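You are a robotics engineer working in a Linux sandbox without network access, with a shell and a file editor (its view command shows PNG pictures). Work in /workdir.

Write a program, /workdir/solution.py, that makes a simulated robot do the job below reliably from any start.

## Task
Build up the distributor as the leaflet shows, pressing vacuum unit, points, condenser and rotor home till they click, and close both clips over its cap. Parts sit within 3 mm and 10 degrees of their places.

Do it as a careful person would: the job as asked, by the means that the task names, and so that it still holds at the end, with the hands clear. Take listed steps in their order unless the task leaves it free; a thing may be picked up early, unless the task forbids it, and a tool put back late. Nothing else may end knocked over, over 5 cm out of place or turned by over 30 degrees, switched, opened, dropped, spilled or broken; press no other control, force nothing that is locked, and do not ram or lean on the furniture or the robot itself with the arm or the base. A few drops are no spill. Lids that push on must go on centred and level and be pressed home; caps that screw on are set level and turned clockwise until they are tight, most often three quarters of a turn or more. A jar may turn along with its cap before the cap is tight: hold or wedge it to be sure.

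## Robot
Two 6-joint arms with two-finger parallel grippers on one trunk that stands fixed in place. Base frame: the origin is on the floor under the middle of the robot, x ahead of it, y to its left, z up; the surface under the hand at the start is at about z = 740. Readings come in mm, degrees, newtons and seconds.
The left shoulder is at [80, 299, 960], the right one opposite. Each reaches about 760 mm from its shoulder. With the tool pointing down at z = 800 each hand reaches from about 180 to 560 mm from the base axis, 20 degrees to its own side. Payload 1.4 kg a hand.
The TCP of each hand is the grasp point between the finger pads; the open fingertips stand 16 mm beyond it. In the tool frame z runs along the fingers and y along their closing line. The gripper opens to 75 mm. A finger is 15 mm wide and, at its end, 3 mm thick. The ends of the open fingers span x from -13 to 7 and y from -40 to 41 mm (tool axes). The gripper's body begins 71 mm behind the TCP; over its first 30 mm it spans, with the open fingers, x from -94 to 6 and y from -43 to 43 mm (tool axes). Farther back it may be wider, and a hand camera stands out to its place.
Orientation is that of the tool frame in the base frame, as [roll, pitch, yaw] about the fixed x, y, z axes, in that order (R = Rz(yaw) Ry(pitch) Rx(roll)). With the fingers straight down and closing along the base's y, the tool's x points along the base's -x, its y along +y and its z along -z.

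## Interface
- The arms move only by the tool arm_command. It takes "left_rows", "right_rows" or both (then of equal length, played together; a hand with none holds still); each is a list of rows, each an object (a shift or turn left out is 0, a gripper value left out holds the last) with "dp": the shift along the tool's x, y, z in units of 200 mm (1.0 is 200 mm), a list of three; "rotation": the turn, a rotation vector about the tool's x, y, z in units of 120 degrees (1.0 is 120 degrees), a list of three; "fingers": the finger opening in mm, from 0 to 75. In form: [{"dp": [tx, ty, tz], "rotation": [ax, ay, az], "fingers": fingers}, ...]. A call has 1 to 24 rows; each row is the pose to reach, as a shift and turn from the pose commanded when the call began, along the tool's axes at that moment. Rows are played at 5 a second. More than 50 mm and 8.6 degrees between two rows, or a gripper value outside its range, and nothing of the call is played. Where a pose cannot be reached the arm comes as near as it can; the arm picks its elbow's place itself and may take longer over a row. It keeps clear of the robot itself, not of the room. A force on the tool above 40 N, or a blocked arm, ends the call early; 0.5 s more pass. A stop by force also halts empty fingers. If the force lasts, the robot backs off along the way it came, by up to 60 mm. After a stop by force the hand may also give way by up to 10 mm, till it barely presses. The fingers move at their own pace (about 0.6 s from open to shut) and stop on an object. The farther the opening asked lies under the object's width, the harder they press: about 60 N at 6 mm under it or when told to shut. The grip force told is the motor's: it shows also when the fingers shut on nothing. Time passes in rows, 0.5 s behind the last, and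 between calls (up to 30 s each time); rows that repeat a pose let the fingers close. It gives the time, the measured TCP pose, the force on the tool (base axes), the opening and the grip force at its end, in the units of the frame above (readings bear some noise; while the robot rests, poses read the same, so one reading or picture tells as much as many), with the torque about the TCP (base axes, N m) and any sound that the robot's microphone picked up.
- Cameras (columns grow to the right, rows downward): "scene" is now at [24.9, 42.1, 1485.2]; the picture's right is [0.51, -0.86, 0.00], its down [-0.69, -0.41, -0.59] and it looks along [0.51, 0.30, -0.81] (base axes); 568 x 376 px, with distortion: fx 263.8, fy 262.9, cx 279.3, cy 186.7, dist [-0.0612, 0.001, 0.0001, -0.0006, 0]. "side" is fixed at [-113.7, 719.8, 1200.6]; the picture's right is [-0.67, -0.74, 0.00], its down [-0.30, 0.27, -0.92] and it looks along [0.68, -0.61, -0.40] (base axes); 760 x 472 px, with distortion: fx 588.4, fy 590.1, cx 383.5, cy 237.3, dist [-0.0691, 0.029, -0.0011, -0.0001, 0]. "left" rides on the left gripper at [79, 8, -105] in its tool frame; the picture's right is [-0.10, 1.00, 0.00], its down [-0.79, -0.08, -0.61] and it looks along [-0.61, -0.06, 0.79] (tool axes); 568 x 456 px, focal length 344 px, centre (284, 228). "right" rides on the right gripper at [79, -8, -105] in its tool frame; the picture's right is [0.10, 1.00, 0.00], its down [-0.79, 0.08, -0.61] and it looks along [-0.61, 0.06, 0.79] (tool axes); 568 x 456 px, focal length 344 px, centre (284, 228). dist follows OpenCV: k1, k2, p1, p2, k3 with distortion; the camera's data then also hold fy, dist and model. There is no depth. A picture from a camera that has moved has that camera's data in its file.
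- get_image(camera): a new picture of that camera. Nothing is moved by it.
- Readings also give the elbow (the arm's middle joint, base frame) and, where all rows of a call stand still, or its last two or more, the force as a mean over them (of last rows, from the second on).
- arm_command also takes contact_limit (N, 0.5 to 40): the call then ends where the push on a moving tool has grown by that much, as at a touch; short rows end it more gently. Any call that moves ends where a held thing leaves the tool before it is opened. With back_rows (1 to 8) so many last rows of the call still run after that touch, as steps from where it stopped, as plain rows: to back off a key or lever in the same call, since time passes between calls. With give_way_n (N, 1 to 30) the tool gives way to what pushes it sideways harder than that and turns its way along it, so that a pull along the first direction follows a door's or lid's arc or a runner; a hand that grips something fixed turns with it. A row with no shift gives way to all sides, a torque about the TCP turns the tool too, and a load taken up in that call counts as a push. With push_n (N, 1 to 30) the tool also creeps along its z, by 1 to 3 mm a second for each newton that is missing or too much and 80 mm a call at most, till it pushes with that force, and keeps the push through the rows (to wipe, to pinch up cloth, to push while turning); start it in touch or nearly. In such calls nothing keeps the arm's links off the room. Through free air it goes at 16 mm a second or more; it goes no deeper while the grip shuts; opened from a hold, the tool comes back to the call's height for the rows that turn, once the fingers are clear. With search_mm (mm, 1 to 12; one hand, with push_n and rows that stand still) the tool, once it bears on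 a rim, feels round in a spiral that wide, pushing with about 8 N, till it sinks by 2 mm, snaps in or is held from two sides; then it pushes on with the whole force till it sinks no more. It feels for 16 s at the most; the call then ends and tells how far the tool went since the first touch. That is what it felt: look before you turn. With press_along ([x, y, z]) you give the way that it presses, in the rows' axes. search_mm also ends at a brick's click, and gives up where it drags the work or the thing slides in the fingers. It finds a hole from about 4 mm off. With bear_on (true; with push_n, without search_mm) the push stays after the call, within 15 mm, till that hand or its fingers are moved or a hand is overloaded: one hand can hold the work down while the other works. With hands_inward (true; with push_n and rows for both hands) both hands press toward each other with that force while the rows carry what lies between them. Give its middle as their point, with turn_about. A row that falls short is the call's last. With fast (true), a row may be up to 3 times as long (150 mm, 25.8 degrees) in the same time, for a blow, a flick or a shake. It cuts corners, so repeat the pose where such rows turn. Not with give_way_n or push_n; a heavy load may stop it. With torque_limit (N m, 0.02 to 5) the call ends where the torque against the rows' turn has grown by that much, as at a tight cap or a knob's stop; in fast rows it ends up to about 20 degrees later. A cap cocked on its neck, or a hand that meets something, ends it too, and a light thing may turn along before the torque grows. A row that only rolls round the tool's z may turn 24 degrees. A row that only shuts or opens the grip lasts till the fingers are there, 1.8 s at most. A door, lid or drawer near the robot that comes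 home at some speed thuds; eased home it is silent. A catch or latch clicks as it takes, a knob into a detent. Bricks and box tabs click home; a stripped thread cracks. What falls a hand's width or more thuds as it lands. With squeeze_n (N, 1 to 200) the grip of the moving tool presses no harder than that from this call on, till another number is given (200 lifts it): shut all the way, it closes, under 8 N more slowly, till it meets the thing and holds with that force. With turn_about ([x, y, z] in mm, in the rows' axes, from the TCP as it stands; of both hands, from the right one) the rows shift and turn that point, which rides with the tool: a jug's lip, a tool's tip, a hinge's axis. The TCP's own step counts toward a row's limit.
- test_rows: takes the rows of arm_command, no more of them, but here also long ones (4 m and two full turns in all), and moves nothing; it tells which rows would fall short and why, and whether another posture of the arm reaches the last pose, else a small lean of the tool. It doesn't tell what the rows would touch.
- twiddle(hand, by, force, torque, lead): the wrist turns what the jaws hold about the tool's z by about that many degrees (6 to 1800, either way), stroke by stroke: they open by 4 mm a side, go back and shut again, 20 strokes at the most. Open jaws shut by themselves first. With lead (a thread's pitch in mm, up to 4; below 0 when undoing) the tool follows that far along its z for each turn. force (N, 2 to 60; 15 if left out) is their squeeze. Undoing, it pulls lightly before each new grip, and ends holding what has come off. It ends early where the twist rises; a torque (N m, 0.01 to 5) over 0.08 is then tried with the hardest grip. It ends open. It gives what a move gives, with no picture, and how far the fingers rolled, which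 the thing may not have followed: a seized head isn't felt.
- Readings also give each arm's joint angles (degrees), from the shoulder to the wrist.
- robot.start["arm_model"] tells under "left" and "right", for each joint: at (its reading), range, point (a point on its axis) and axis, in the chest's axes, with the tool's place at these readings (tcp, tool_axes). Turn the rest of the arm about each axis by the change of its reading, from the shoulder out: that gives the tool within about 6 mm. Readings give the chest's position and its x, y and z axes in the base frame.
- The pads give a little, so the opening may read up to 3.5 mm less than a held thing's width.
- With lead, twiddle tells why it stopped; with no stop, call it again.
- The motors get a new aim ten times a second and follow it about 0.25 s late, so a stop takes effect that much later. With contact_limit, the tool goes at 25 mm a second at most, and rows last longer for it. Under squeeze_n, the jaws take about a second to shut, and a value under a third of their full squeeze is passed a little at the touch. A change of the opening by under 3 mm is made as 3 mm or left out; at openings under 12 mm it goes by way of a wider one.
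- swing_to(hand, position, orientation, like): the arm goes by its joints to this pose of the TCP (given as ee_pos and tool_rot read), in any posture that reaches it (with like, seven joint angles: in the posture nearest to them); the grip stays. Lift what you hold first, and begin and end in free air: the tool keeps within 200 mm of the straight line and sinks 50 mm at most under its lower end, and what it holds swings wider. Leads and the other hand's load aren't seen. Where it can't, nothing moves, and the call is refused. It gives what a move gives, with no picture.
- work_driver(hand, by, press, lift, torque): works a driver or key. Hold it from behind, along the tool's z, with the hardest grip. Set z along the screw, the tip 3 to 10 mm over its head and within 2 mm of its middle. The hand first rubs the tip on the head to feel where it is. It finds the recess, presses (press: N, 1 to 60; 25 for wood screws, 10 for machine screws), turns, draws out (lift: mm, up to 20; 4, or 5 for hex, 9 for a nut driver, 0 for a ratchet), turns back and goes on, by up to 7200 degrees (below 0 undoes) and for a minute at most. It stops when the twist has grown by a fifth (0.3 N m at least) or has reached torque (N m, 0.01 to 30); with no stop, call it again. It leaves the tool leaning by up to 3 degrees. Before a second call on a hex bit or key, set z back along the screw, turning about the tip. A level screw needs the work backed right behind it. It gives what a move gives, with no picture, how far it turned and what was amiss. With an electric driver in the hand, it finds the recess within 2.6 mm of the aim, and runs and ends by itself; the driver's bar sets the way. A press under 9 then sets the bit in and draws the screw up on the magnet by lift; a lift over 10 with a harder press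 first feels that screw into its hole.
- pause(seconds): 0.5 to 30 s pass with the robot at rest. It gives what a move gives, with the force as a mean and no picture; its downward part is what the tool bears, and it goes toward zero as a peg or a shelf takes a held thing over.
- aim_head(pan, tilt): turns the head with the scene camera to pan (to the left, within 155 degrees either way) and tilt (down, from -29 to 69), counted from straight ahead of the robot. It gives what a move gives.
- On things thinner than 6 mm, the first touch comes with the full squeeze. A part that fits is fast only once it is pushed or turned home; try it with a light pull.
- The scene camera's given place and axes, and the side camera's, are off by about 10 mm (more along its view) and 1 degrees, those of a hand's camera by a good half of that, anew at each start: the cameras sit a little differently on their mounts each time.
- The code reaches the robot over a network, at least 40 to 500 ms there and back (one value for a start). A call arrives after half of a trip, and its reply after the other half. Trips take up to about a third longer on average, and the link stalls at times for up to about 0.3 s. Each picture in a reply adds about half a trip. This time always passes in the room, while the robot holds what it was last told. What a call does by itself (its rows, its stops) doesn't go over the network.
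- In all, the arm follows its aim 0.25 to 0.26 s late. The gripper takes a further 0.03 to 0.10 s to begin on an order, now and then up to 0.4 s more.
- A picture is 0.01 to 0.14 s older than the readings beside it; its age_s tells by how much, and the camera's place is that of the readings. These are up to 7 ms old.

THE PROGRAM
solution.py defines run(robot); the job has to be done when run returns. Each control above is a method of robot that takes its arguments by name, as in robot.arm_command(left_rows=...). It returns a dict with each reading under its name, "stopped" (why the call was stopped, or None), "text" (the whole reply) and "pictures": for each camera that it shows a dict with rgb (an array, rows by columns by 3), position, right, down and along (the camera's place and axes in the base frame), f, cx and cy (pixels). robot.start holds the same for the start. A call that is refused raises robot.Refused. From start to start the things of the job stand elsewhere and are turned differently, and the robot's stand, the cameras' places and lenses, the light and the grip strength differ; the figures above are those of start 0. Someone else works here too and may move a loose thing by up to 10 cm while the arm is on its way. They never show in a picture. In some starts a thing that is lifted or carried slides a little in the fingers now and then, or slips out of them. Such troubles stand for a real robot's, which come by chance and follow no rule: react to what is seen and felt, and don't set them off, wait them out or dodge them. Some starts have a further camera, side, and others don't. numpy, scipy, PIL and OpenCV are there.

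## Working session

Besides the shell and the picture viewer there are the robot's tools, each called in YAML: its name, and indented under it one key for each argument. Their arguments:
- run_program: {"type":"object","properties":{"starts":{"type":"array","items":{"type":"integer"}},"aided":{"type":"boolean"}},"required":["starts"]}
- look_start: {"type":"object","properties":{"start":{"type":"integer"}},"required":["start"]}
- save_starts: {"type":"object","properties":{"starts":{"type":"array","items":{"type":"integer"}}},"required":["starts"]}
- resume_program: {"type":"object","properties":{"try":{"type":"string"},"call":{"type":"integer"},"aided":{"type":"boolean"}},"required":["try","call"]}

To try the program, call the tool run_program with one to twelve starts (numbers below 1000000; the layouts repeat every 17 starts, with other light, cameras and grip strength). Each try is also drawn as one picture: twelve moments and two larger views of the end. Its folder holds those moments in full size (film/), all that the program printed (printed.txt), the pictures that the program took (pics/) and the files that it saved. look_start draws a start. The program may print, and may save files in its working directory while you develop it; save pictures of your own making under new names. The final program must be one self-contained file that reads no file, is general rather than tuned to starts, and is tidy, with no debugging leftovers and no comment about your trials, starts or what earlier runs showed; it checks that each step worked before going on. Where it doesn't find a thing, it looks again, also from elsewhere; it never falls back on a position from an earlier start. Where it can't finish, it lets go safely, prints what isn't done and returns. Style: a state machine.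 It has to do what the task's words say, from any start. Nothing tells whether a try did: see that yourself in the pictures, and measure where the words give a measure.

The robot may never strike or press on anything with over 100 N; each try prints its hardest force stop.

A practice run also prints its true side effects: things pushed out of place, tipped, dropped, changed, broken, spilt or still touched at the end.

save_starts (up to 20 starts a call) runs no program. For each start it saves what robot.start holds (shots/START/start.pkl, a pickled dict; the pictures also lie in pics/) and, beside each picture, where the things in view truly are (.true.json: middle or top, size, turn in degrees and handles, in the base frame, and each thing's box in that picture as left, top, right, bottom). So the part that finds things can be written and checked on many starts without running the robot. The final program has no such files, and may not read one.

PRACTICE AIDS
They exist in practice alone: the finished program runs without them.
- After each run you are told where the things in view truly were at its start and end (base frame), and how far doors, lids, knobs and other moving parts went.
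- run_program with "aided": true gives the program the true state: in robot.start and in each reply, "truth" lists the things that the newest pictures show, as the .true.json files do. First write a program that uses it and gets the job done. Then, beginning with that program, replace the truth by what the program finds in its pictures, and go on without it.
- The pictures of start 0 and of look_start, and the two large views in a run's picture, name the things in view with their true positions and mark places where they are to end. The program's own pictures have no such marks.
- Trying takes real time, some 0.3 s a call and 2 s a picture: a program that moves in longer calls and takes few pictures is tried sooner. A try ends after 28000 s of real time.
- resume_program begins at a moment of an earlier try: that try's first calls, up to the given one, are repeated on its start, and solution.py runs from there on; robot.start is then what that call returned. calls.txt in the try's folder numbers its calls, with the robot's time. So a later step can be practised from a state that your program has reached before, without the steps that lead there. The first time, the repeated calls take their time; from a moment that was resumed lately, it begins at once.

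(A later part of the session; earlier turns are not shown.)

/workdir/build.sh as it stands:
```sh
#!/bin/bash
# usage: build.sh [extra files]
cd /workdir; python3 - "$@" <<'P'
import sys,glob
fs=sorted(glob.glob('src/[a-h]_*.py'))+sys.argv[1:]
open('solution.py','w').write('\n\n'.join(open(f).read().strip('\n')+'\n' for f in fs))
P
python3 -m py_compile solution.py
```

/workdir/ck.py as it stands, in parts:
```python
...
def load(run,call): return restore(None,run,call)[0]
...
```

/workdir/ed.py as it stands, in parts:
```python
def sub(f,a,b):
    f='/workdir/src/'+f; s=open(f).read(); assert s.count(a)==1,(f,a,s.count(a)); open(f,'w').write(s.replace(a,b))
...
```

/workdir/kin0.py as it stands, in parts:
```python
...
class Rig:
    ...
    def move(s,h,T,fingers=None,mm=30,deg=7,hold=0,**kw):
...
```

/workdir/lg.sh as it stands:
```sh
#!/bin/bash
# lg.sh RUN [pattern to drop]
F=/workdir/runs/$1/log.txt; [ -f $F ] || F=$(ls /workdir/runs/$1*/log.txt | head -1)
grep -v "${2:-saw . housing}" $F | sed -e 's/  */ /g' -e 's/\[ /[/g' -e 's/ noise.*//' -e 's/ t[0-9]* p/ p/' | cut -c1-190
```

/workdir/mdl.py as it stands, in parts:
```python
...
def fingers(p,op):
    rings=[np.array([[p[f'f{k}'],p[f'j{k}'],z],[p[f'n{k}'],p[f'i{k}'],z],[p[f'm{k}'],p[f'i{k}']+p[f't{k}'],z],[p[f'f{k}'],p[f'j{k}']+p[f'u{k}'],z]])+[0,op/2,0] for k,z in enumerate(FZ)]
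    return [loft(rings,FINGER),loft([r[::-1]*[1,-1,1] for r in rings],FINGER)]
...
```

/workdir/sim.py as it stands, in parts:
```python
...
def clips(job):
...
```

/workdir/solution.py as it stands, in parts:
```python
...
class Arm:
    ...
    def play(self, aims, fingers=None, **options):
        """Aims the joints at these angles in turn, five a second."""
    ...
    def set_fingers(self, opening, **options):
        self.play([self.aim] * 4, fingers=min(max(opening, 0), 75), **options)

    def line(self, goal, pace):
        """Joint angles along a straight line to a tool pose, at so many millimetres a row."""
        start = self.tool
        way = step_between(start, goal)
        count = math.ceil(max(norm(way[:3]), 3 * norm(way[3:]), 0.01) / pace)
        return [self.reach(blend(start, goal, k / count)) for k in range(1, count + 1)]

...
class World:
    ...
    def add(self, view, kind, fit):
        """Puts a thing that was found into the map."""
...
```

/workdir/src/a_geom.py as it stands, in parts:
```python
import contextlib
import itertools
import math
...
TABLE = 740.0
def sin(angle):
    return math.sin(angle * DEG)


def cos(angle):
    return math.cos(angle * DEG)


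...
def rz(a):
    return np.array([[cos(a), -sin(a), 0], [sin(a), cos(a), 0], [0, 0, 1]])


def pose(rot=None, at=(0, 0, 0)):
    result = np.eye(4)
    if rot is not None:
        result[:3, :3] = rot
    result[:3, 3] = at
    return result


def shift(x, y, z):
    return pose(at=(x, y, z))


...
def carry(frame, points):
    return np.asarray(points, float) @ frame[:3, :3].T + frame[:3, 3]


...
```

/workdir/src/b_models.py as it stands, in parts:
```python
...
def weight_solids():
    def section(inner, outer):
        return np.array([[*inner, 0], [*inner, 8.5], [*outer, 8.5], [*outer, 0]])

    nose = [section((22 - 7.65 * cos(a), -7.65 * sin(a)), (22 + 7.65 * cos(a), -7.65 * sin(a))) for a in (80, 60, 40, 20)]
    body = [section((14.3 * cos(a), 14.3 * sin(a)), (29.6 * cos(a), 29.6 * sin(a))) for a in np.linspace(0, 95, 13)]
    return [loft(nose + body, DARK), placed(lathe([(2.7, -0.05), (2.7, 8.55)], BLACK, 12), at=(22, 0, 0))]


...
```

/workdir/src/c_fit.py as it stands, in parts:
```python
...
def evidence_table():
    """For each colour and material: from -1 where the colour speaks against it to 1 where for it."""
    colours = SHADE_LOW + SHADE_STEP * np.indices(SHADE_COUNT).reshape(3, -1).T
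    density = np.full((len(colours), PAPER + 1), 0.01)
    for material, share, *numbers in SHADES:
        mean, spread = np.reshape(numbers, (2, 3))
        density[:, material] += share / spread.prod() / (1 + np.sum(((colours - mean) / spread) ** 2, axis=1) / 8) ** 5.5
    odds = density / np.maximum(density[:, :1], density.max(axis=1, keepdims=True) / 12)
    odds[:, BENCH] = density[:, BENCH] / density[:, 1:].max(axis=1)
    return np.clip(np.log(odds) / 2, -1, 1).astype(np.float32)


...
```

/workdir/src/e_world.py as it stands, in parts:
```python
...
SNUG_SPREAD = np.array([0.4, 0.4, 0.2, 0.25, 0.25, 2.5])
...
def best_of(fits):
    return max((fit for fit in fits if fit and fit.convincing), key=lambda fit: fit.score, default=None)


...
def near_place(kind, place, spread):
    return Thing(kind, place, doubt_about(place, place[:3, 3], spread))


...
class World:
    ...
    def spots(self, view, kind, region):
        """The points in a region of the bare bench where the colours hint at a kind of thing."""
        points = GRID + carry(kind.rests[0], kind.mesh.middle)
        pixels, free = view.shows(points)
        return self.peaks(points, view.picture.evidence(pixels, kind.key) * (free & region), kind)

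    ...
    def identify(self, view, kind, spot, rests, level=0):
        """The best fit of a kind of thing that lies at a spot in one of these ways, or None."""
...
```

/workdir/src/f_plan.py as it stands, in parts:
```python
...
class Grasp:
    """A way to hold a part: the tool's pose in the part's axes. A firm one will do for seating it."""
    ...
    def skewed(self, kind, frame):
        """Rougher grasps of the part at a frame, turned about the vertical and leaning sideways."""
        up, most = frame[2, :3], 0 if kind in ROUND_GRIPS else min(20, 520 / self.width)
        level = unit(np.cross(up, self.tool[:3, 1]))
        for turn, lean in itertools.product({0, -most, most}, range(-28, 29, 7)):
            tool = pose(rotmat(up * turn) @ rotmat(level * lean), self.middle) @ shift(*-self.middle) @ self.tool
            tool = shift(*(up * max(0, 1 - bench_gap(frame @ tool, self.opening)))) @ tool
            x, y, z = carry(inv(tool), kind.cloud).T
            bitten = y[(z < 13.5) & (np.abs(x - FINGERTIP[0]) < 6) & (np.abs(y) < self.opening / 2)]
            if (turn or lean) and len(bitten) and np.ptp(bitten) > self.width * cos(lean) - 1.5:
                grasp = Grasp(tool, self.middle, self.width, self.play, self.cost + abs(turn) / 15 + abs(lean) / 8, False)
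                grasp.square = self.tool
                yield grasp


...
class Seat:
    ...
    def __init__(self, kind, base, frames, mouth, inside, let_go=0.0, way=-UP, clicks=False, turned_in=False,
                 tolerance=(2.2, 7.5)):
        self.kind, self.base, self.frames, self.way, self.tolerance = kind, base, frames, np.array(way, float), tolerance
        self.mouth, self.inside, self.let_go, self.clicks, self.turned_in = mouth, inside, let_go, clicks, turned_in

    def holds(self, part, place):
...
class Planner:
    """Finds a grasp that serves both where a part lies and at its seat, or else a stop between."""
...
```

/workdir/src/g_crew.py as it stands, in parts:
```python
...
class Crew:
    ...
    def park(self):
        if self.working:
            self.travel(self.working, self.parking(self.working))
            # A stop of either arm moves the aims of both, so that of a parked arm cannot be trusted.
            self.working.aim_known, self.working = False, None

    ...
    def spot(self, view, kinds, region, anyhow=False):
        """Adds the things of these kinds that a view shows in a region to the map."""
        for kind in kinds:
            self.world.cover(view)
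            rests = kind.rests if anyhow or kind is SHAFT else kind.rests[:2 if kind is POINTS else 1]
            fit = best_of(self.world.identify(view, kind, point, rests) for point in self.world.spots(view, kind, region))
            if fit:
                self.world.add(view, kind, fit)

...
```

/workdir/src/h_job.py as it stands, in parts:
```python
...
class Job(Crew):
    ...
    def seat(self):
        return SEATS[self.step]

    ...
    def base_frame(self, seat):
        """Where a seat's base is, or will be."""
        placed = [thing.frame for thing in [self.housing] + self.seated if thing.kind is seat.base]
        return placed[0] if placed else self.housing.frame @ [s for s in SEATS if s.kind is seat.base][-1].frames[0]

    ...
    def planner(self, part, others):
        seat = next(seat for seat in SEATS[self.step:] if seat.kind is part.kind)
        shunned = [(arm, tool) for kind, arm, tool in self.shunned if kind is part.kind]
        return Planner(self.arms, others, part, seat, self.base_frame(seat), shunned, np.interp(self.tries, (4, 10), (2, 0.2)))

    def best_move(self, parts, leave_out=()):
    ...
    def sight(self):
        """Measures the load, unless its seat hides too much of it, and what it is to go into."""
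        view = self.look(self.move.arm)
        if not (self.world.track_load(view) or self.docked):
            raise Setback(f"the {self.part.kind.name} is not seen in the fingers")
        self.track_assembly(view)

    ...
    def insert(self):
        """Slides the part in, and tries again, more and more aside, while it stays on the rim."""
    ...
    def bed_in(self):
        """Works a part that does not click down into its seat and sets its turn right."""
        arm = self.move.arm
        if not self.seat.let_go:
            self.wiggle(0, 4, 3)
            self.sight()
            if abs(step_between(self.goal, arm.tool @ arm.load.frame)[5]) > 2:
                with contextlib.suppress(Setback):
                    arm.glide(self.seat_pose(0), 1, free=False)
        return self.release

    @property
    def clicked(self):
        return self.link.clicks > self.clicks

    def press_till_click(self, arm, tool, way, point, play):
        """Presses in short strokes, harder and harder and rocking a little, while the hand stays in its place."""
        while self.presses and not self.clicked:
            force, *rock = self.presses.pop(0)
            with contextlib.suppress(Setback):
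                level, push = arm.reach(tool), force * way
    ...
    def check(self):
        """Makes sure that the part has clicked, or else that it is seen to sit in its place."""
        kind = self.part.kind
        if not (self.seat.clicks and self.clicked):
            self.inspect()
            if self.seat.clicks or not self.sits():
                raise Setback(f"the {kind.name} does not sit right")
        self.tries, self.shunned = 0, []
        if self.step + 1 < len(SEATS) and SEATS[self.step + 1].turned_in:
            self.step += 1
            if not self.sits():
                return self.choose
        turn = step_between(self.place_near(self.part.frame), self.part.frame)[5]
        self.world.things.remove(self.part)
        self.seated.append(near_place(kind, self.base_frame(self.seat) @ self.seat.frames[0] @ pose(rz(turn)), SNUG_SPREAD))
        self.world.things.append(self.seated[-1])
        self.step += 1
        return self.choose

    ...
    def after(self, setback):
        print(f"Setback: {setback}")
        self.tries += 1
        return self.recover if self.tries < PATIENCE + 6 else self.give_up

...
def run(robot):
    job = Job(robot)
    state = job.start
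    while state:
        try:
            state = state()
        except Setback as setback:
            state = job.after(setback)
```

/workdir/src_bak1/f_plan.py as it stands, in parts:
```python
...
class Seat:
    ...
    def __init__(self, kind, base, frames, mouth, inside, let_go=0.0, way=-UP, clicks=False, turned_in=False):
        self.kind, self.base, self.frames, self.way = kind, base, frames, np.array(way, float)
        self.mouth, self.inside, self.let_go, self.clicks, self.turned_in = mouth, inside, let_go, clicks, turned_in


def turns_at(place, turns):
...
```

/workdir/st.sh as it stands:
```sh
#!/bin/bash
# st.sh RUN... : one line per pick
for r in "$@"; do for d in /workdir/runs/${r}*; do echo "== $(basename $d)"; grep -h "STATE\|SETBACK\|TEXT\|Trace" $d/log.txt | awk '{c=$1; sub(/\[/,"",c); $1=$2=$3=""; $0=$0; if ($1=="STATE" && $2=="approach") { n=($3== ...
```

```bash
cd /workdir && cat src/e_world.py
```

```text
# ----------------------------------------------------------------------------------------------
# The map: where things are and how the arms err, adjusted to everything seen so far
# ----------------------------------------------------------------------------------------------

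VIEW_NOISE = np.array([0.35, 0.35, 0.35, 0.1, 0.1, 0.1])
FIT_NOISE = np.array([0.1, 0.1, 0.1, 0.15, 0.15, 0.15])
MOUNT_SPREAD = np.array([5, 5, 5, 0.6, 0.6, 0.6])
SLIP_SPREAD = np.array([4, 0.7, 4, 4, 12, 6])
SNUG_SPREAD = np.array([0.4, 0.4, 0.2, 0.25, 0.25, 2.5])
ASKEW_SPREAD = np.array([2, 2, 3, 3, 3, 6])
CLIP_SPREAD = np.array([0.4, 0.4, 0.4, 2, 0.5, 0.5])
LEDGES = (8, 80, 108)
GRID_PACE = 3.0
GRID = np.stack(np.meshgrid(np.arange(150, 850, GRID_PACE), np.arange(-720, 720, GRID_PACE), [TABLE]), axis=-1)[:, :, 0]


def doubt_about(frame, point, spread):
    """The covariance of a frame's step from spreads along and about the base's axes at a point."""
    turn = adjoint(inv(frame) @ pose(at=point)) * spread
    return turn @ turn.T


def off_bench(kind, frame):
    return carry(frame - kind.lying_near(frame), kind.mesh.middle)[2] > 4


def resting_doubt(kind, frame, place, turn):
    """The covariance of a thing that lies somewhere near a frame, on the bench or on other things."""
    height, tilt = (6, 10) if off_bench(kind, frame) else (0.2, 0.15) if kind.axis is None else (2, 5)
    doubt = doubt_about(frame, carry(frame, kind.mesh.middle), [place, place, height, tilt, tilt, turn])
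    doubt[5, 5] += {SHAFT: 15, WEIGHT: 4, ROTOR: 4}.get(kind, 0) ** 2
    return doubt


def best_of(fits):
    return max((fit for fit in fits if fit and fit.convincing), key=lambda fit: fit.score, default=None)


class Thing:
    """A thing at one place. Once it is moved, a new one stands for it."""

    def __init__(self, kind, frame, doubt=None):
        self.kind, self.frame = kind, frame
        self.anchor(np.eye(6) if doubt is None else doubt)

    def anchor(self, doubt):
        self.prior, self.doubt = self.frame, doubt

    @property
    def middle(self):
        return carry(self.frame, self.kind.mesh.middle)

    @property
    def aloft(self):
        return off_bench(self.kind, self.frame)


def near_place(kind, place, spread):
    return Thing(kind, place, doubt_about(place, place[:3, 3], spread))


class View:
    """A picture by an arm's camera, and the things that were measured in it."""

    def __init__(self, arm, picture):
        self.arm, self.picture, self.sightings, self.noise = arm, picture, [], np.zeros(6)
        joints = arm.joints
        taken = nominal_joints(arm.side, picture.frame @ inv(nominal_mount(arm.side)))
        self.joints = joints if taken is None or np.abs(taken - joints).max() > 0.5 else (joints + taken + arm.slack) / 2
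        self.hand, self.cover = hand_mesh(arm.opening), None

    @property
    def camera(self):
        return self.arm.tool_at(self.joints) @ self.arm.mount @ step_pose(self.noise)

    def shows(self, points):
        """The pixels of points, and whether they are uncovered and near enough to be made out."""
        seen = carry(inv(self.camera), points)
        pixels = self.picture.project(seen)
        near = (seen[..., 2] > 50) & (np.linalg.norm(seen, axis=-1) < 560)
        return pixels, near & self.picture.holds(pixels) & (sample(self.cover, pixels) == 0)


class World:
    def __init__(self, arms):
        self.arms, self.things, self.marks, self.views = arms, [], [], []
        self.mounts = {arm: [] for arm in arms}
        self.covariance = np.diag(np.tile(ERRORS_SPREAD, 2) ** 2)

    def find(self, kind):
        return [thing for thing in self.things if thing.kind is kind]

    def columns(self, item):
        if item in self.arms:
            return 21 * self.arms.index(item) + np.arange(21)
        return 42 + 6 * self.marks.index(item) + np.arange(6)

    def adjust(self, rounds=1):
        """Improves the arms' errors and the places of the things by least squares."""
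        for _ in range(rounds):
            size = 42 + 6 * len(self.marks)
            normal, pull, solved = np.zeros((size, size)), np.zeros(size), []
            for arm in self.arms:
                columns = self.columns(arm)
                normal[columns, columns] = 1 / ERRORS_SPREAD ** 2
                pull[columns] = (ERRORS_MEAN - arm.errors) / ERRORS_SPREAD ** 2
            for mark in self.marks:
                columns, trust = self.columns(mark), np.linalg.inv(mark.doubt)
                normal[np.ix_(columns, columns)] = trust
                pull[columns] = -trust @ step_between(mark.prior, mark.frame)
            for view in self.views:
                columns, slopes, miss, noise = self.equations(view)
                trust = np.linalg.inv(np.eye(len(miss)) + noise @ noise.T)
                if view is not self.views[-1]:
                    trust /= 1 + miss @ trust @ miss / (6 * len(miss))
                normal[np.ix_(columns, columns)] += slopes.T @ trust @ slopes
                pull[columns] += slopes.T @ trust @ miss
                solved = columns, slopes, miss, noise.T @ trust
            self.covariance = np.linalg.inv(normal)
            step = self.covariance @ pull
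            for arm in self.arms:
                arm.errors = arm.errors + step[self.columns(arm)]
            for mark in self.marks:
                mark.frame = mark.frame @ step_pose(step[self.columns(mark)])
            columns, slopes, miss, gain = solved
            self.views[-1].noise = VIEW_NOISE * (gain @ (miss - slopes @ step[columns]))

    def equations(self, view):
        camera, by_errors = view.arm.camera_slopes(view.joints)
        count = len(view.sightings)
        columns, slopes = [self.columns(view.arm)], np.zeros((6 * count, 21 + 6 * count))
        miss, noise = np.zeros(6 * count), np.zeros((6 * count, 6))
        for index, (mark, seen, beyond, weight) in enumerate(view.sightings):
            rows, expected = slice(6 * index, 6 * index + 6), inv(camera) @ mark.frame
            by_camera = -weight @ adjoint(inv(expected))
            slopes[rows, :21], slopes[rows, 21 + 6 * index:27 + 6 * index] = by_camera @ by_errors, weight
            miss[rows], noise[rows] = weight @ (step_between(expected, seen) + beyond), by_camera * VIEW_NOISE
            columns.append(self.columns(mark))
        return np.concatenate(columns), slopes, miss, noise

    def record(self, view, thing, fit):
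        """Adds what a fit tells to the map."""
        if thing not in self.marks:
            self.marks.append(thing)
        if view not in self.views:
            self.views.append(view)
        grip = np.linalg.inv(np.linalg.inv(fit.grip + 1e-6 * np.eye(6)) + np.diag(FIT_NOISE ** 2))
        if thing.kind is VACUUM:
            grip[3], grip[:, 3] = 0, 0
        values, vectors = np.linalg.eigh(grip)
        view.sightings.append((thing, fit.frame, fit.held_back(), (vectors * np.sqrt(np.maximum(values, 0))).T))
        self.adjust(3 if len(self.views) < 14 else 1)
        if view is self.views[-1]:
            view.arm.tweak = view.arm.mount @ step_pose(view.noise) @ inv(view.arm.mount)

    def slopes_to(self, arm, joints, thing):
        """How the pose that a camera sees of a thing changes with each unknown of the map."""
        camera, by_errors = arm.camera_slopes(joints)
        slopes = np.zeros((6, len(self.covariance)))
        slopes[:, self.columns(arm)] = -adjoint(inv(thing.frame) @ camera) @ by_errors
        if thing in self.marks:
            slopes[:, self.columns(thing)] = np.eye(6)
        return slopes

    def doubt(self, view, thing):
        """The covariance of a thing's pose as the view's camera has it."""
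        slopes = self.slopes_to(view.arm, view.joints, thing)
        noise = adjoint(inv(thing.frame) @ view.camera) * VIEW_NOISE
        return slopes @ self.covariance @ slopes.T + noise @ noise.T + (0 if thing in self.marks else thing.doubt)

    def screens(self, view, kind, frame, leave_out=None):
        """The hand and the things that may cover a thing in the view or stand behind it."""
        back = inv(view.camera)
        line = carry(back @ frame, kind.mesh.middle)
        bodies = [(view.hand, inv(view.arm.mount))]
        if view.arm.load not in (None, leave_out):
            bodies.append((view.arm.load.kind.mesh, inv(view.arm.mount) @ view.arm.load.frame))
        for other in self.things:
            middle = carry(back, other.middle)
            apart = angle_between(line, middle) * DEG
            if other is not leave_out and apart < 1.1 * (kind.mesh.radius / norm(line)
                                                         + other.kind.mesh.radius / norm(middle)):
                bodies.append((other.kind.mesh, back @ other.frame))
        return bodies

    def fit(self, view, thing):
        """A fit of the thing that starts where the view ought to show it, or None if it cannot."""
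        frame = inv(view.camera) @ thing.frame
        middle = carry(frame, thing.kind.mesh.middle)
        margin = 0.6 * thing.kind.mesh.radius * view.picture.focal / max(middle[2], 1)
        if middle[2] < 50 or not view.picture.holds(view.picture.project(middle), -margin):
            return None
        return Fit(view.picture, thing.kind.mesh, frame, 2 * self.doubt(view, thing),
                   self.screens(view, thing.kind, thing.frame, thing))

    def measure(self, view, thing):
        """The fit of a thing that a view shows about where it ought to be, or None."""
        fit = self.fit(view, thing)
        return fit if fit and fit.slide().shown >= 0.12 and fit.settle().plausible else None

    def track(self, view, thing):
        """Measures a known thing in a view and tells whether it was seen there."""
        fit = self.measure(view, thing)
        if fit:
            self.record(view, thing, fit)
        return fit is not None

    def hides(self, view, thing):
        """Whether the view ought to show next to nothing of a thing."""
        fit = self.fit(view, thing)
        return fit is None or Painting(view.picture, fit.mesh, fit.frame, fit.others).shown < 0.25

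    def track_seated(self, view, old, place):
        """Replaces a thing by what a view shows of it, if anything: snug in its place or clearly askew."""
        self.things.remove(old)
        things = [near_place(old.kind, place, spread) for spread in (SNUG_SPREAD, ASKEW_SPREAD)]
        snug, askew = (self.measure(view, thing) for thing in things)
        thing, fit = (things[1], askew) if askew and (not snug or askew.beats(snug)) else (things[0], snug)
        self.things.append(thing if fit else old)
        if fit:
            self.record(view, thing, fit)
        return self.things[-1]

    def track_load(self, view, *guesses):
        """Measures how the load sits in the fingers, or has slipped there, and tells whether it was seen."""
        arm, load, mesh = view.arm, view.arm.load, view.arm.load.kind.mesh
        back, others = inv(arm.mount), self.screens(view, load.kind, arm.tool @ load.frame, load)
        fit = Fit(view.picture, mesh, back @ load.prior, load.doubt, others)
        fit.frame = back @ load.frame
        wide, down = doubt_about(load.frame, np.zeros(3), SLIP_SPREAD), unit(-arm.tool[2, :3] * [1, 0, 1])
        if fit.settle().score < 0.75:
            guesses += tuple(shift(*(way * down)) @ load.frame for way in (7, 14, 21) if way < mesh.radius / 2)
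        slipped = max((Fit(view.picture, mesh, back @ frame, wide, others).slide().settle()
                       for frame in (load.frame, *guesses)), key=lambda other: (other.beats(fit), other.score))
        if slipped.beats(fit) and norm(step_between(fit.frame, slipped.frame)[3:]) * DEG * mesh.radius < 2.5:
            # A turn that hardly moves the part's rim is not to be trusted, so the part is taken to have slid.
            wide = load.doubt + doubt_about(load.frame, np.zeros(3), SLIP_SPREAD * [1, 1, 1, 0, 0, 0])
            slid = shift(*carry(slipped.frame - fit.frame, mesh.middle)) @ fit.frame
            slipped = Fit(view.picture, mesh, fit.frame, wide, others)
            slipped.frame = slid
            slipped.settle()
        fit = slipped if slipped.beats(fit) else fit
        if fit.plausible:
            load.frame = arm.mount @ fit.frame
            if fit is slipped:
                load.anchor(load.doubt + wide / 4)
        return fit.plausible

    def find_again(self, view, old):
        """Replaces a thing by what a view shows of it at its place or nearby, if anything."""
        if old.aloft and self.track(view, old):
            return old
        kind = old.kind
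        self.things.remove(old)
        same = not old.aloft and self.fit(view, Thing(kind, old.frame, resting_doubt(kind, old.frame, 3, 5)))
        same = same and same.slide().settle()
        fits = [self.identify(view, kind, old.middle, kind.rests)]
        if not best_of([same] + fits):
            self.cover(view)
            near = np.linalg.norm(GRID - old.middle, axis=2) < 140
            fits += [self.identify(view, kind, point, kind.rests) for point in self.spots(view, kind, near)]
        best = best_of(fits + (self.perched(view, kind) if old.aloft else []))
        if same and same.plausible and (best is None or same.score > best.score - 0.04):
            best = same
        return best and self.add(view, kind, best)

    def orient(self, view, cap):
        """Replaces the cap by one that is turned as its lugs show, or returns None if they are not clear."""
        frame, supports = inv(view.camera) @ cap.frame, []
        others = [(BARE_CAP, frame)] + self.screens(view, CAP, cap.frame, cap)
        for turn in (0, 60, 120):
            outline = Outline(view.picture, LUGS, frame @ pose(rz(turn)), others, 1.5)
            if len(outline.pixels) < 8:
                return None
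            _, trust = match_edges(*edge_peaks(view.picture, outline, 3), np.zeros(len(outline.pixels)), 1)
            supports.append(trust @ outline.length / (outline.length.sum() + 10))
        if max(supports) < max(0.3, np.median(supports) + 0.17):
            return None
        frame = cap.frame @ pose(rz(60 * np.argmax(supports)))
        self.things.remove(cap)
        self.things.append(Thing(CAP, frame, resting_doubt(CAP, frame, 2, 2)))
        return self.things[-1]

    def measure_mount(self, view):
        """Learns how the camera sits on the hand from where it shows the fingers."""
        arm, found = view.arm, self.mounts[view.arm]
        nominal = nominal_mount(arm.side)
        turn = adjoint(nominal) * MOUNT_SPREAD
        fit = FingerFit(view.picture, view.hand, inv(nominal), turn @ turn.T).slide().settle()
        if fit.support > 0.4:
            found.append(step_between(nominal, inv(fit.frame)))
            arm.mount = nominal @ step_pose(np.median(found, axis=0))

    def cover(self, view):
        """Marks what the hand and the known things take up in a view."""
        back, picture = inv(view.camera), view.picture
        cover = np.zeros(picture.size[::-1], np.uint8)
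        for mesh, frame in [(view.hand, inv(view.arm.mount))] + [(t.kind.mesh, back @ t.frame) for t in self.things]:
            corners = carry(frame, mesh.points)[mesh.faces]
            for triangle in np.rint(picture.project(corners[corners[:, :, 2].min(axis=1) > 5])).astype(np.int32):
                cv2.fillConvexPoly(cover, triangle, 1)
        view.cover = cv2.dilate(cover, np.ones((5, 5), np.uint8))

    def place_leaflet(self, views):
        """Finds the leaflet behind the housing by the rim of its paper."""
        self.things = [thing for thing in self.things if thing.kind is not LEAFLET]
        rim = [((0, y, 0), (0, 0, 1)) for y in np.linspace(-200, 200, 21)]
        rim += [((0, 210 * side, z), (0, -side, 0)) for z in np.linspace(10, 130, 8) for side in (-1, 1)]
        points = np.array([np.add(point, np.multiply(inward, step)) for step in (5, -5) for point, inward in rim])
        signs, housing = np.repeat([1, -1], len(rim)), self.find(HOUSING)[0].frame
        shifts = np.array([(x, y, 0) for x in range(90, 230, 4) for y in range(-100, 101, 5)]) @ housing[:3, :3].T
        frames = [housing @ pose(rz(turn)) for turn in np.arange(-9, 9.1, 1.5)]
        scores = np.zeros((len(frames), len(shifts)))
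        for view in views:
            self.cover(view)
            for score, frame in zip(scores, frames):
                pixels, free = view.shows(carry(frame, points @ ry(27).T) + shifts[:, None])
                paper = np.maximum(view.picture.evidence(pixels, PAPER), 0) * free
                score += paper @ signs
        turn, place = np.unravel_index(scores.argmax(), scores.shape)
        self.things.append(Thing(LEAFLET, shift(*shifts[place]) @ frames[turn]))

    @staticmethod
    def peaks(points, hints, kind):
        """The points of the grid round which the hints at a kind of thing are densest, best first."""
        size = kind.mesh.radius / GRID_PACE
        hints = cv2.GaussianBlur(np.maximum(hints, 0).astype(np.float32), (0, 0), 0.45 * size)
        peaks = (hints == cv2.dilate(hints, np.ones((2 * int(size) + 1,) * 2, np.uint8))) & (hints > 0.12)
        return points[peaks][np.argsort(-hints[peaks])][:4]

    def spots(self, view, kind, region):
        """The points in a region of the bare bench where the colours hint at a kind of thing."""
        points = GRID + carry(kind.rests[0], kind.mesh.middle)
        pixels, free = view.shows(points)
        return self.peaks(points, view.picture.evidence(pixels, kind.key) * (free & region), kind)

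    def perched(self, view, kind):
        """The fits of a thing that has fallen onto the housing, where the colours suit it better than what is known."""
        def doubted(pixels):
            return -picture.evidence(pixels, np.maximum(scenery.material[scenery.hit(pixels)[0]], BENCH))

        def sound(fit):
            painting = Painting(picture, fit.mesh, fit.frame, fit.others)
            gains = picture.evidence(painting.pixels, painting.materials) + doubted(painting.pixels)
            return (gains @ painting.own > 0.08 * painting.own.sum()
                    and points_gap(self.things, carry(view.camera @ fit.frame, kind.cloud), 9) < 5)

        housing, picture, fits = self.find(HOUSING)[0], view.picture, []
        scenery = Scenery(picture, self.screens(view, HOUSING, housing.frame))
        near, hints = np.linalg.norm(GRID - housing.frame[:3, 3], axis=2) < 100, np.zeros(GRID.shape[:2])
        for level in LEDGES:
            points = GRID + carry(kind.rests[0], kind.mesh.middle) + level * UP
            pixels = picture.project(carry(inv(view.camera), points[near]))
            own = picture.evidence(pixels[:, None], np.unique(kind.mesh.material)).max(axis=1)
            hints[near] = own + np.minimum(doubted(pixels), 0)
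            fits += [self.identify(view, kind, spot, kind.rests, level) for spot in self.peaks(points, hints, kind)]
        return [fit for fit in fits if fit and sound(fit)]

    def identify(self, view, kind, spot, rests, level=0):
        """The best fit of a kind of thing that lies at a spot in one of these ways, or None."""
        tries, eye = [], view.camera[:3, 3]
        if any(np.all(np.abs(carry(inv(housing.frame), spot)[:2]) < (48, 62)) for housing in self.find(HOUSING)):
            level = max(level, LEDGES[0])
        for rest in rests:
            height = carry(rest, kind.mesh.middle)[2] + TABLE + level
            x, y, _ = spot + (eye - spot) * (height - spot[2]) / (eye[2] - spot[2])
            for turn in range(0, kind.period if rest[2, 2] > 0.99 else 360, 120 if kind in (PLATE, CAP) else 22):
                frame = pose(rz(turn), (x, y, TABLE + level)) @ rest
                fit = self.fit(view, Thing(kind, frame, resting_doubt(kind, frame, 0.15 * kind.mesh.radius + 3, 10)))
                if fit and fit.slide().colour > 0.2 and fit.shown > 0.3:
                    tries.append(fit)
        if not tries:
            return None
        tries = [fit.settle((3, 2, 1.3)) for fit in sorted(tries, key=lambda fit: -fit.colour)[:4]]
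        fit = max(tries, key=lambda fit: fit.score).settle((1.1, 0.8)).best_turn(kind.alike)
        backward = kind is HOUSING and (view.camera @ fit.frame)[:2, 0] @ spot[:2] < 0
        return fit.turned(180) if backward else fit

    def add(self, view, kind, fit):
        """Puts a thing that was found into the map."""
        frame = view.camera @ fit.frame
        frame = frame if off_bench(kind, frame) else kind.lying_near(frame)
        self.things.append(Thing(kind, frame, resting_doubt(kind, frame, 30, 20)))
        self.record(view, self.things[-1], fit)
        return self.things[-1]
```

```bash
cd /workdir && ./build.sh && awk 'length>120 {print FILENAME": "FNR": "length}' src/[a-h]_*.py; grep -l Traceback runs/05*/printed.txt runs/05*/*.txt runs/05*/*.log 2>/dev/null | head; ls runs | tail -3; ls runs/055_start133 | head -20
python3 - <<'P'
import ast,re,collections
src=open('solution.py').read()
t=ast.parse(src)
names=collections.Counter(re.findall(r'[A-Za-z_][A-Za-z_0-9]*',src))
defs=set()
for n in ast.walk(t):
    if isinstance(n,(ast.FunctionDef,ast.ClassDef)): defs.add(n.name)
    if isinstance(n,ast.Name) and isinstance(n.ctx,ast.Store): defs.add(n.id)
    if isinstance(n,ast.Attribute) and isinstance(n.ctx,ast.Store): defs.add(n.attr)
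    if isinstance(n,ast.arg): defs.add(n.arg)
print([d for d in defs if names[d]<2])
# attributes stored but never loaded
st=set();ld=set()
for n in ast.walk(t):
    if isinstance(n,ast.Attribute): (st if isinstance(n.ctx,ast.Store) else ld).add(n.attr)
print(st-ld)
# per function unused locals/args
for f in ast.walk(t):
    if isinstance(f,ast.FunctionDef):
        s={n.id for n in ast.walk(f) if isinstance(n,ast.Name) and isinstance(n.ctx,ast.Store)}|{a.arg for a in f.args.args}
        l={n.id for n in ast.walk(f) if isinstance(n,ast.Name) and isinstance(n.ctx,ast.Load)}
        u=s-l-{'_','self'}
        if u: print(f.name,u)
P
```

```text
src/b_models.py: 83: 122
src/c_fit.py: 44: 121
src/e_world.py: 69: 121
src/f_plan.py: 165: 122
src/f_plan.py: 217: 121
src/g_crew.py: 110: 122
src/h_job.py: 58: 127
src/h_job.py: 442: 124
055_start132
055_start133
055_start134
calls.txt
ck
film
film.png
fits
fits.pkl
log.txt
pics
printed.txt
solution.py
tape.pkl
['run']
set()
place_leaflet {'score'}
```

```bash
cd /workdir && ./lg.sh 055_start124 | grep -n -B14 -A3 "SETBACK" | cut -c1-230 | head -120
```

```text
8-[26 p10] saw l rotor 0.58 0.83 1.00 at [634.91 121.7 748.96] miss [-0. 0. 0.1 0.01 0. -0. ]
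9-[26 p10] saw r shaft 0.49 0.40 0.75 at [515.93 329.88 763.87] miss [2.06 -1.24 -1.17 0. 0. 0. ]
10-[26 p10] saw r condenser 0.49 0.56 1.00 at [420.56 457. 748.45] miss [0.02 0.01 1.05 0.06 -0.1 0. ]
11-[35 p12] saw r cap 0.49 0.81 1.00 at [627.73 -118.69 789.78] miss [-3.5 -2.25 -2.15 -0.21 0.11 -0.37]
12-[35 p12] saw r plate 0.58 0.81 0.64 at [468.09 24.01 748.92] miss [0.61 1.15 -0.83 -0.02 -0. -0.98]
13-[35 p12] saw r weight 0.71 0.82 0.97 at [481.3 -99.34 744.3 ] miss [-0. -0. 0.15 -0.04 0.02 -0. ]
14-[35 p12] STATE choose 
15-[35 p12] STATE approach rotor left tilt -28/28 w24 cost 15.0 final False firm False shoved False from [634.88 121.72 748.96] to [361.18 230. 740.38]
16-[41 p13] saw l rotor 0.56 0.72 1.00 at [634.87 122.23 748.95] miss [0. 0. 0.1 0.01 -0.01 -0. ]
17-[41 p13] STATE grip 
18-[42 p13] glide [-0.4 0.3 -0.2] lag [-0.3 0.5 0.7 -0.7 -0.5 -0.3]
19-[43 p14] saw l rotor 0.61 0.81 1.00 at [635.41 121.76 748.92] miss [0.56 -0.17 -0.96 -0.11 -0.03 -0.01]
20-[44 p14] glide [-1.6 1.1 1.3] lag [-0.3 0.6 -0.1 -0.6 -0.4 -0.4]
21-[45 p14] glide [-0.7 -0.1 -0.5] lag [-0.4 1.6 -2.3 1.3 0.1 -0.2]
22:[46 p14] SETBACK grip the fingers did not close on the rotor as they should
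23-[46 p14] STATE recover 
24-[48 p14] glide [-1.2 -1.6 -4.4] lag [0.1 -1.1 0.3 0.4 -0.3 0.2]
25-[48 p14] STATE choose 
--
439-[402 p85] saw l plate 0.57 0.34 0.31 at [524.73 176.75 822.7 ] miss [-0.14 0.14 -0.12 0.04 0.03 -0.05]
440-[402 p85] saw l shaft 0.55 0.75 0.60 at [528.86 177.16 820.96] miss [0.96 -0.5 -0.14 -0.05 -0.02 -0.17]
441-[402 p85] saw l weight 0.61 0.90 0.98 at [540.6 163.11 850.16] miss [0.92 0.53 -0.03 0.08 0.01 -0.67]
442-[402 p85] STATE choose 
443-[402 p85] STATE approach rotor left tilt 36/36 w24 cost 13.9 final False firm False shoved False from [673.02 125.02 748.94] to [362.41 154.64 740.44]
444-[405 p86] saw l rotor 0.56 0.38 1.00 at [672.21 124.51 748.9 ] miss [0.03 -0.01 -0.85 -0.08 -0.18 -0. ]
445-[405 p86] STATE grip 
446-[406 p86] glide [1.4 -0.3 4.6] lag [-0.2 0.7 0.8 -0.8 -0.4 -0.3]
447-[407 p87] saw l rotor 0.57 0.28 1.00 at [671.97 124.32 748.85] miss [0.57 -0.37 -0.96 -0.03 -0.24 -0.22]
448-[408 p87] glide [0.6 -1.5 0. ] lag [-0.4 -0.4 2. -1.3 -0.3 -0.2]
449-[409 p87] glide [2.8 0.3 6. ] lag [-0.4 0.1 -0.3 0.1 0.2 -0.1]
450-[410 p87] glide [2.3 0.2 6.4] lag [-0.2 0.7 -0.1 0.1 -0.1 0.1]
451-[411 p87] glide [0.3 0. 1.7] lag [0.3 0.2 0.8 -0.8 0.1 -0.1]
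452-[412 p87] glide [1.3 -1.1 3.2] lag [0.3 -1.4 2.3 -1.6 -0.1 0. ]
453:[413 p87] SETBACK grip the fingers did not close on the rotor as they should
454-[413 p87] STATE recover 
455-[415 p87] glide [-0.4 -1. -3.1] lag [0.2 -0.9 -0.1 0.4 0.3 0.4]
456-[415 p87] STATE choose 
```

```bash
cd /workdir && ./st.sh 055_start124 | cut -c1-220; ./lg.sh 055_start124 | sed -n 25,50p | cut -c1-220;  ./lg.sh 055_start124 | sed -n 456,500p | cut -c1-220
```

```text
== 055_start124
start 
35 rotor l -28/28:<46:  the fingers did not close on the rotor as they should> 
48 rotor l 28/-28:
50 vacuum l 22/24:insert press * 
83 plate l 10/10:insert bed_in 
116 points l 18/18:set_down 
134 points l 27/-39:set_down 
154 points l 0/0:insert press * 
191 condenser l 0/0:insert press * 
223 shaft l 14/-50:
227 shaft l 45/-20:insert bed_in 
258 shaft l 10/10:insert bed_in 
291 weight l 10/10:insert bed_in 
325 weight r 0/0:set_down 
347 weight l 20/20:insert bed_in 
402 rotor l 36/36:<413:  the fingers did not close on the rotor as they should> 
415 rotor l 28/-28:
418 rotor l -29/-29:set_down 
435 rotor l -10/-10:insert press * orient 
472 cap r 30/30:set_down orient 
493 cap l -10/-10:insert bed_in close_clip * close_clip * review finish 
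[48 p14] STATE choose 
[48 p14] STATE approach rotor left tilt 28/-28 w24 cost 16.8 final False firm False shoved False from [635.41 121.76 748.92] to [361.22 229.99 740.38]
[50 p15] saw l rotor 0.55 0.59 1.00 at [674.88 124.95 748.94] miss [0.01 0.01 -0.16 0.04 -0.05 -0. ]
[50 p15] STATE choose 
[50 p15] STATE approach vacuum unit left tilt 22/24 w45.6 cost 1.7 final True firm True shoved False from [361.94 315.42 761.78] to [497.99 176.63 794.07]
[54 p16] saw l vacuum unit 0.50 0.70 1.00 at [366.56 316.28 761.36] miss [0.01 -0. -1.81 0.68 0. -0. ]
[54 p16] STATE grip 
[55 p16] glide [-2.9 -2.1 -2.8] lag [-0.4 0.2 0.6 -0.7 -0.1 -0.4]
[56 p17] saw l vacuum unit 0.46 0.63 1.00 at [364.97 315.84 761.46] miss [0.97 -0.62 -1.07 0.66 0.15 -0.12]
[57 p17] glide [1. 0.6 1.1] lag [-0.2 0.4 -0.2 -0.7 0.2 -0.5]
[58 p17] glide [1.6 -0.9 1.6] lag [0.1 0.8 -0.3 -0.3 -0.3 -0.2]
[59 p17] glide [1. -1.2 0.2] lag [-0.4 0.7 -0.2 0.2 -0.1 0.2]
[60 p17] glide [-0.4 0.3 -0.9] lag [-0.4 0.5 -0.2 0.3 0.3 -0.3]
[61 p17] glide [-0.3 1.3 0.7] lag [-0.1 -0.6 -0. -0.2 0.2 0.2]
[63 p17] glide [-1.2 -0.9 0.3] lag [-0.3 -0.5 -0.4 0. 0.1 -0. ]
[65 p18] held vacuum unit 0.40 0.77 1.00 vs prior [0.82 -0.03 0.19 0.62 -0.03 -0.57] open 44.4
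[65 p18] STATE convey 
[65 p18] STATE line_up vacuum unit left tilt 23/24 w45.6 cost 1.4 final True firm True shoved False from [364.97 315.84 761.46] to [497.99 176.63 794.07]
[67 p19] held vacuum unit 0.43 0.82 1.00 vs prior [0.92 -0.03 0.06 0.86 -0.35 -0.6 ] open 44.4
[67 p19] SIGHT miss [-40.05 -1.19 -1.07] rot [-0.2 0.1 -0.2] F [-0.7 0.2 0.8] truth [([412.0, 174.0, 793.0], -90.0, 90)]
[68 p19] glide [-1.8 0.9 -2.1] lag [-0.2 0.6 -0.6 0.3 -0.1 -0.2]
[69 p20] held vacuum unit 0.41 0.72 1.00 vs prior [1.03 -0.06 -0.06 -0.18 -0.37 -0.34] open 44.4
[69 p20] SIGHT miss [-22.96 0.84 -1.91] rot [1.1 0.2 0.1] F [-0.7 0.1 -0.4] truth [([429.0, 176.0, 792.0], -90.0, 90)]
[69 p20] STATE insert 
[70 p20] glide [0.1 0.6 -0.8] lag [-0.3 0.4 -0.4 0.2 -0.4 -0.4]
[71 p20] glide [-0.9 -0.4 0.1] lag [-0.3 0.5 -0.5 0.1 -0.4 -0.3]
[415 p87] STATE choose 
[415 p87] STATE approach rotor left tilt 28/-28 w24 cost 14.3 final False firm False shoved False from [671.97 124.32 748.85] to [362.51 154.6 740.43]
[418 p88] saw l rotor 0.58 0.62 1.00 at [683.41 126.17 748.96] miss [0.01 0.01 0.2 0.07 -0.07 0. ]
[418 p88] STATE choose 
[418 p88] STATE approach rotor left tilt -29/-29 w24 cost 14.1 final False firm False shoved False from [683.41 126.17 748.96] to [364.39 153.48 740.43]
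[420 p89] saw l rotor 0.54 0.57 1.00 at [683.73 125.91 748.94] miss [0. -0. -0.06 -0. -0.01 0. ]
[420 p89] STATE grip 
[421 p89] glide [0.7 -2.7 5.2] lag [0.1 0.9 -0.4 0.1 0.1 -0.5]
[422 p90] saw l rotor 0.56 0.58 1.00 at [683.69 126.05 748.93] miss [-0.14 -0.25 -0.16 -0.04 0.02 -0.08]
[423 p90] glide [-1.4 0.8 -0.9] lag [-0.3 1.1 -0.9 0.1 -0.2 -0.1]
[424 p90] glide [0.4 0.2 -0.3] lag [-0.3 1. -0.6 0.1 -0.2 0. ]
[426 p90] glide [0. -1. -4.6] lag [-0.3 -1.7 0.9 -0.4 0.1 0.1]
[428 p91] held rotor 0.60 0.67 0.97 vs prior [0. -0. -0. 0. 0. 0.] open 23.5
[428 p91] STATE convey 
[428 p91] STATE set_down rotor left tilt -24/-24 w24 cost 2.4 final False firm False shoved False from [683.69 126.05 748.93] to [360.04 155.3 740.43]
[431 p92] held rotor 0.60 0.62 0.98 vs prior [-0.43 0.01 0.72 0.15 -0.08 0.04] open 23.5
[432 p92] glide [0.5 -1.5 0.1] lag [0.1 0.6 0.4 -0.3 0.5 0.2]
[433 p92] glide [0.4 -0.4 2.4] lag [0.1 1. 0.4 -0.5 0.1 0.2]
[435 p92] glide [1.4 -1. -0.3] lag [0.4 -0.7 -0.4 0.6 0.3 0.4]
[435 p92] STATE choose 
[435 p92] STATE approach rotor left tilt -10/-10 w24 cost 0.2 final True firm True shoved False from [358.76 146.14 748.95] to [528.92 177.23 858.27]
[438 p93] saw l rotor 0.61 0.54 1.00 at [359.82 147.21 748.96] miss [-0.01 -0. 0.12 -0.01 0.04 -0. ]
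[438 p93] STATE grip 
[439 p93] glide [-1.3 1. -1.7] lag [-0.2 0.2 0.4 -0.6 -0.2 -0.1]
[440 p94] saw l rotor 0.60 0.54 1.00 at [359.58 147.25 748.99] miss [-0. -0.56 0.28 -0.04 0.05 0.49]
[441 p94] glide [1.9 0.1 1.3] lag [0.4 0.3 0.5 -0.6 -0.1 0.4]
[442 p94] glide [-0.7 -0.5 0.7] lag [0.3 0.7 0.1 -0.2 0.2 0.4]
[443 p94] glide [0.6 0.4 0.7] lag [-0.3 0.7 -0.3 -0.2 0.2 0.2]
[444 p94] glide [0.8 0.6 0.6] lag [0.5 0.7 0.5 -0.6 0.2 -0.3]
[445 p94] glide [0.8 0.5 0.6] lag [0.4 0.6 0.5 -0.6 0.2 -0.4]
[447 p94] glide [0.3 -0.8 0.1] lag [0.2 -0.7 -0.4 0.2 0.1 -0.2]
[449 p95] held rotor 0.60 0.65 1.00 vs prior [0.21 -0. -0.51 0.5 -0.24 0.08] open 23.0
[449 p95] STATE convey 
[449 p95] STATE line_up rotor left tilt -10/-10 w24 cost 0.2 final True firm True shoved False from [359.58 147.25 748.99] to [528.92 177.24 858.27]
[451 p96] held rotor 0.62 0.85 1.00 vs prior [0.6 -0.12 -0.92 -0.03 -0.01 0.48] open 23.0
[451 p96] saw l plate 0.64 0.75 0.15 at [524.7 176.78 822.71] miss [-0.21 0.26 0.11 0.05 0.02 0.03]
[451 p96] saw l shaft 0.54 0.56 0.38 at [528.84 177.13 820.98] miss [0.32 -0.79 0.03 -0.07 -0.04 -0.09]
[451 p96] SIGHT miss [0.01 -1.48 34.25] rot [-0.7 -0.2 -0.5] F [-2.2 -0.2 -0.4] truth [([513.0, 165.0, 901.0], -89.0, 1)]
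[452 p96] glide [0.1 -0.3 -1.8] lag [-0.3 -1. 0.3 -0.2 0.4 0.4]
[453 p97] held rotor 0.62 0.85 1.00 vs prior [0.7 -0.05 -0.91 0.2 -0.21 0.26] open 23.0
[453 p97] saw l plate 0.64 0.83 0.15 at [524.68 176.79 822.71] miss [-0.38 0.29 0.1 0.05 0.04 0.06]
[453 p97] saw l shaft 0.49 0.58 0.36 at [528.85 177.07 820.98] miss [0.32 -0.79 -0.15 -0.1 -0.02 -0.07]
[453 p97] SIGHT miss [0.1 -0.46 15.86] rot [-0. 0. 0.2] F [0.7 -1.3 -0.6] truth [([513.0, 166.0, 882.0], -89.0, 0)]
[453 p97] STATE insert 
[454 p97] glide [-0.5 0.2 0.2] lag [-0.3 -0.5 -0.5 0.3 0.3 -0.4]
```

```bash
cd /workdir && cp -r src src_bak9 && cat > /tmp/e.py <<'P'
import sys; sys.path.insert(0,'/workdir')
from ed import *
sub('b_models.py','''    nose = [section((22 - 7.65 * cos(a), -7.65 * sin(a)), (22 + 7.65 * cos(a), -7.65 * sin(a))) for a in (80, 60, 40, 20)]
''','''    nose = [section((22 - 7.65 * cos(a), -7.65 * sin(a)), (22 + 7.65 * cos(a), -7.65 * sin(a)))
            for a in (80, 60, 40, 20)]
''')
sub('c_fit.py','''        density[:, material] += share / spread.prod() / (1 + np.sum(((colours - mean) / spread) ** 2, axis=1) / 8) ** 5.5
''','''        apart = np.sum(((colours - mean) / spread) ** 2, axis=1)
        density[:, material] += share / spread.prod() / (1 + apart / 8) ** 5.5
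''')
sub('e_world.py','''        self.joints = joints if taken is None or np.abs(taken - joints).max() > 0.5 else (joints + taken + arm.slack) / 2
''','''        agree = taken is not None and np.abs(taken - joints).max() <= 0.5
        self.joints = (joints + taken + arm.slack) / 2 if agree else joints
''')
sub('f_plan.py','''                grasp = Grasp(tool, self.middle, self.width, self.play, self.cost + abs(turn) / 15 + abs(lean) / 8, False)
''','''                cost = self.cost + abs(turn) / 15 + abs(lean) / 8
                grasp = Grasp(tool, self.middle, self.width, self.play, cost, firm=False)
''')
sub('f_plan.py','''        self.kind, self.base, self.frames, self.way, self.tolerance = kind, base, frames, np.array(way, float), tolerance
        self.mouth, self.inside, self.let_go, self.clicks, self.turned_in = mouth, inside, let_go, clicks, turned_in
''','''        self.kind, self.base, self.frames, self.way = kind, base, frames, np.array(way, float)
        self.mouth, self.inside, self.let_go = mouth, inside, let_go
        self.clicks, self.turned_in, self.tolerance = clicks, turned_in, tolerance
''')
sub('g_crew.py','''            fit = best_of(self.world.identify(view, kind, point, rests) for point in self.world.spots(view, kind, region))
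''','''            points = self.world.spots(view, kind, region)
            fit = best_of(self.world.identify(view, kind, point, rests) for point in points)
''')
sub('h_job.py','''        return Planner(self.arms, others, part, seat, self.base_frame(seat), shunned, np.interp(self.tries, (4, 10), (2, 0.2)))
''','''        least_room = np.interp(self.tries, (4, 10), (2, 0.2))
        return Planner(self.arms, others, part, seat, self.base_frame(seat), shunned, least_room)
''')
sub('h_job.py','''        self.seated.append(near_place(kind, self.base_frame(self.seat) @ self.seat.frames[0] @ pose(rz(turn)), SNUG_SPREAD))
''','''        place = self.base_frame(self.seat) @ self.seat.frames[0] @ pose(rz(turn))
        self.seated.append(near_place(kind, place, SNUG_SPREAD))
''')
sub('h_job.py','''        with contextlib.suppress(Setback):
            if self.working and self.working.load:
                self.working.load = None
                self.working.set_fingers(self.move.grasp.opening)
            self.park()
''','''        with contextlib.suppress(Setback):
            if self.working and self.working.load:
                self.let_down(self.working)
            self.park()

    def let_down(self, arm):
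        """Lowers the load till it rests on something, and opens the fingers."""
        height = carry(arm.tool @ arm.load.frame, arm.load.kind.cloud)[:, 2].min() - TABLE
        with contextlib.suppress(Setback):
            arm.play(arm.line(shift(0, 0, -height) @ arm.tool, 5), contact_limit=12)
        arm.load = None
        arm.set_fingers(self.move.grasp.opening)
''')
sub('h_job.py','''        except Setback as setback:
            state = job.after(setback)''','''        except (Setback, np.linalg.LinAlgError) as setback:
            state = job.after(setback)''')
sub('a_geom.py','''import contextlib
import itertools''','''"""Builds up the distributor: vacuum unit, plate, points, condenser, shaft, weights, rotor, cap and clips.

The hand cameras find the things by fitting meshes to their pictures. The same fits tell how the arms err, so
that each part can be guided into its seat by sight. The state machine of the job is at the end of the file.
"""

import contextlib
import itertools''')
P
python3 /tmp/e.py && ./build.sh && awk 'length>120 {print FILENAME": "FNR": "length}' solution.py; wc solution.py; grep -n -i "debug\|todo\|start [0-9]\|trial\|earlier run\|open(" solution.py; grep -n "print(" solution.py; python3 sim.py 0 3 2>&1 | tail -30
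```

```text
  2617  15559 132692 solution.py
1823:    def seat_is_open(self):
1831:        if not self.seat_is_open():
2556:        print("The distributor is built up and both clips are closed.")
2561:        print(f"Setback: {setback}")
2595:        print("Not done:", ", ".join(left + ["clip"] * len(self.open_clips)))
0 39s shaf:L-6/-5> vacu:L20/24(2) plat:L10/10(0) poin:L27/-39> poin:L-0/0(0) cond:L0/0(0) shaf:L18/-50(6) shaf:L10/10(1) weig:L20/20(3) weig:L24/24*r3> weig:L20/20(3) roto:L0/0(3) cap:L-10/-10(3)
3 153s vacu:R23/24(2) plat:R-10/-10(1) poin:R45/45*> poin:R27/-39> poin:R-0/-0(0) cond:R45/45*> cond:R0/-0(0) cap:R-0/-0> shaf:R45/-20(4) shaf:R-0/-0(0) weig:R10/10(2) weig:R41/41*r5> weig:R10/10(2) roto:R-10/-10(0) cap:R0/-0(0)
```

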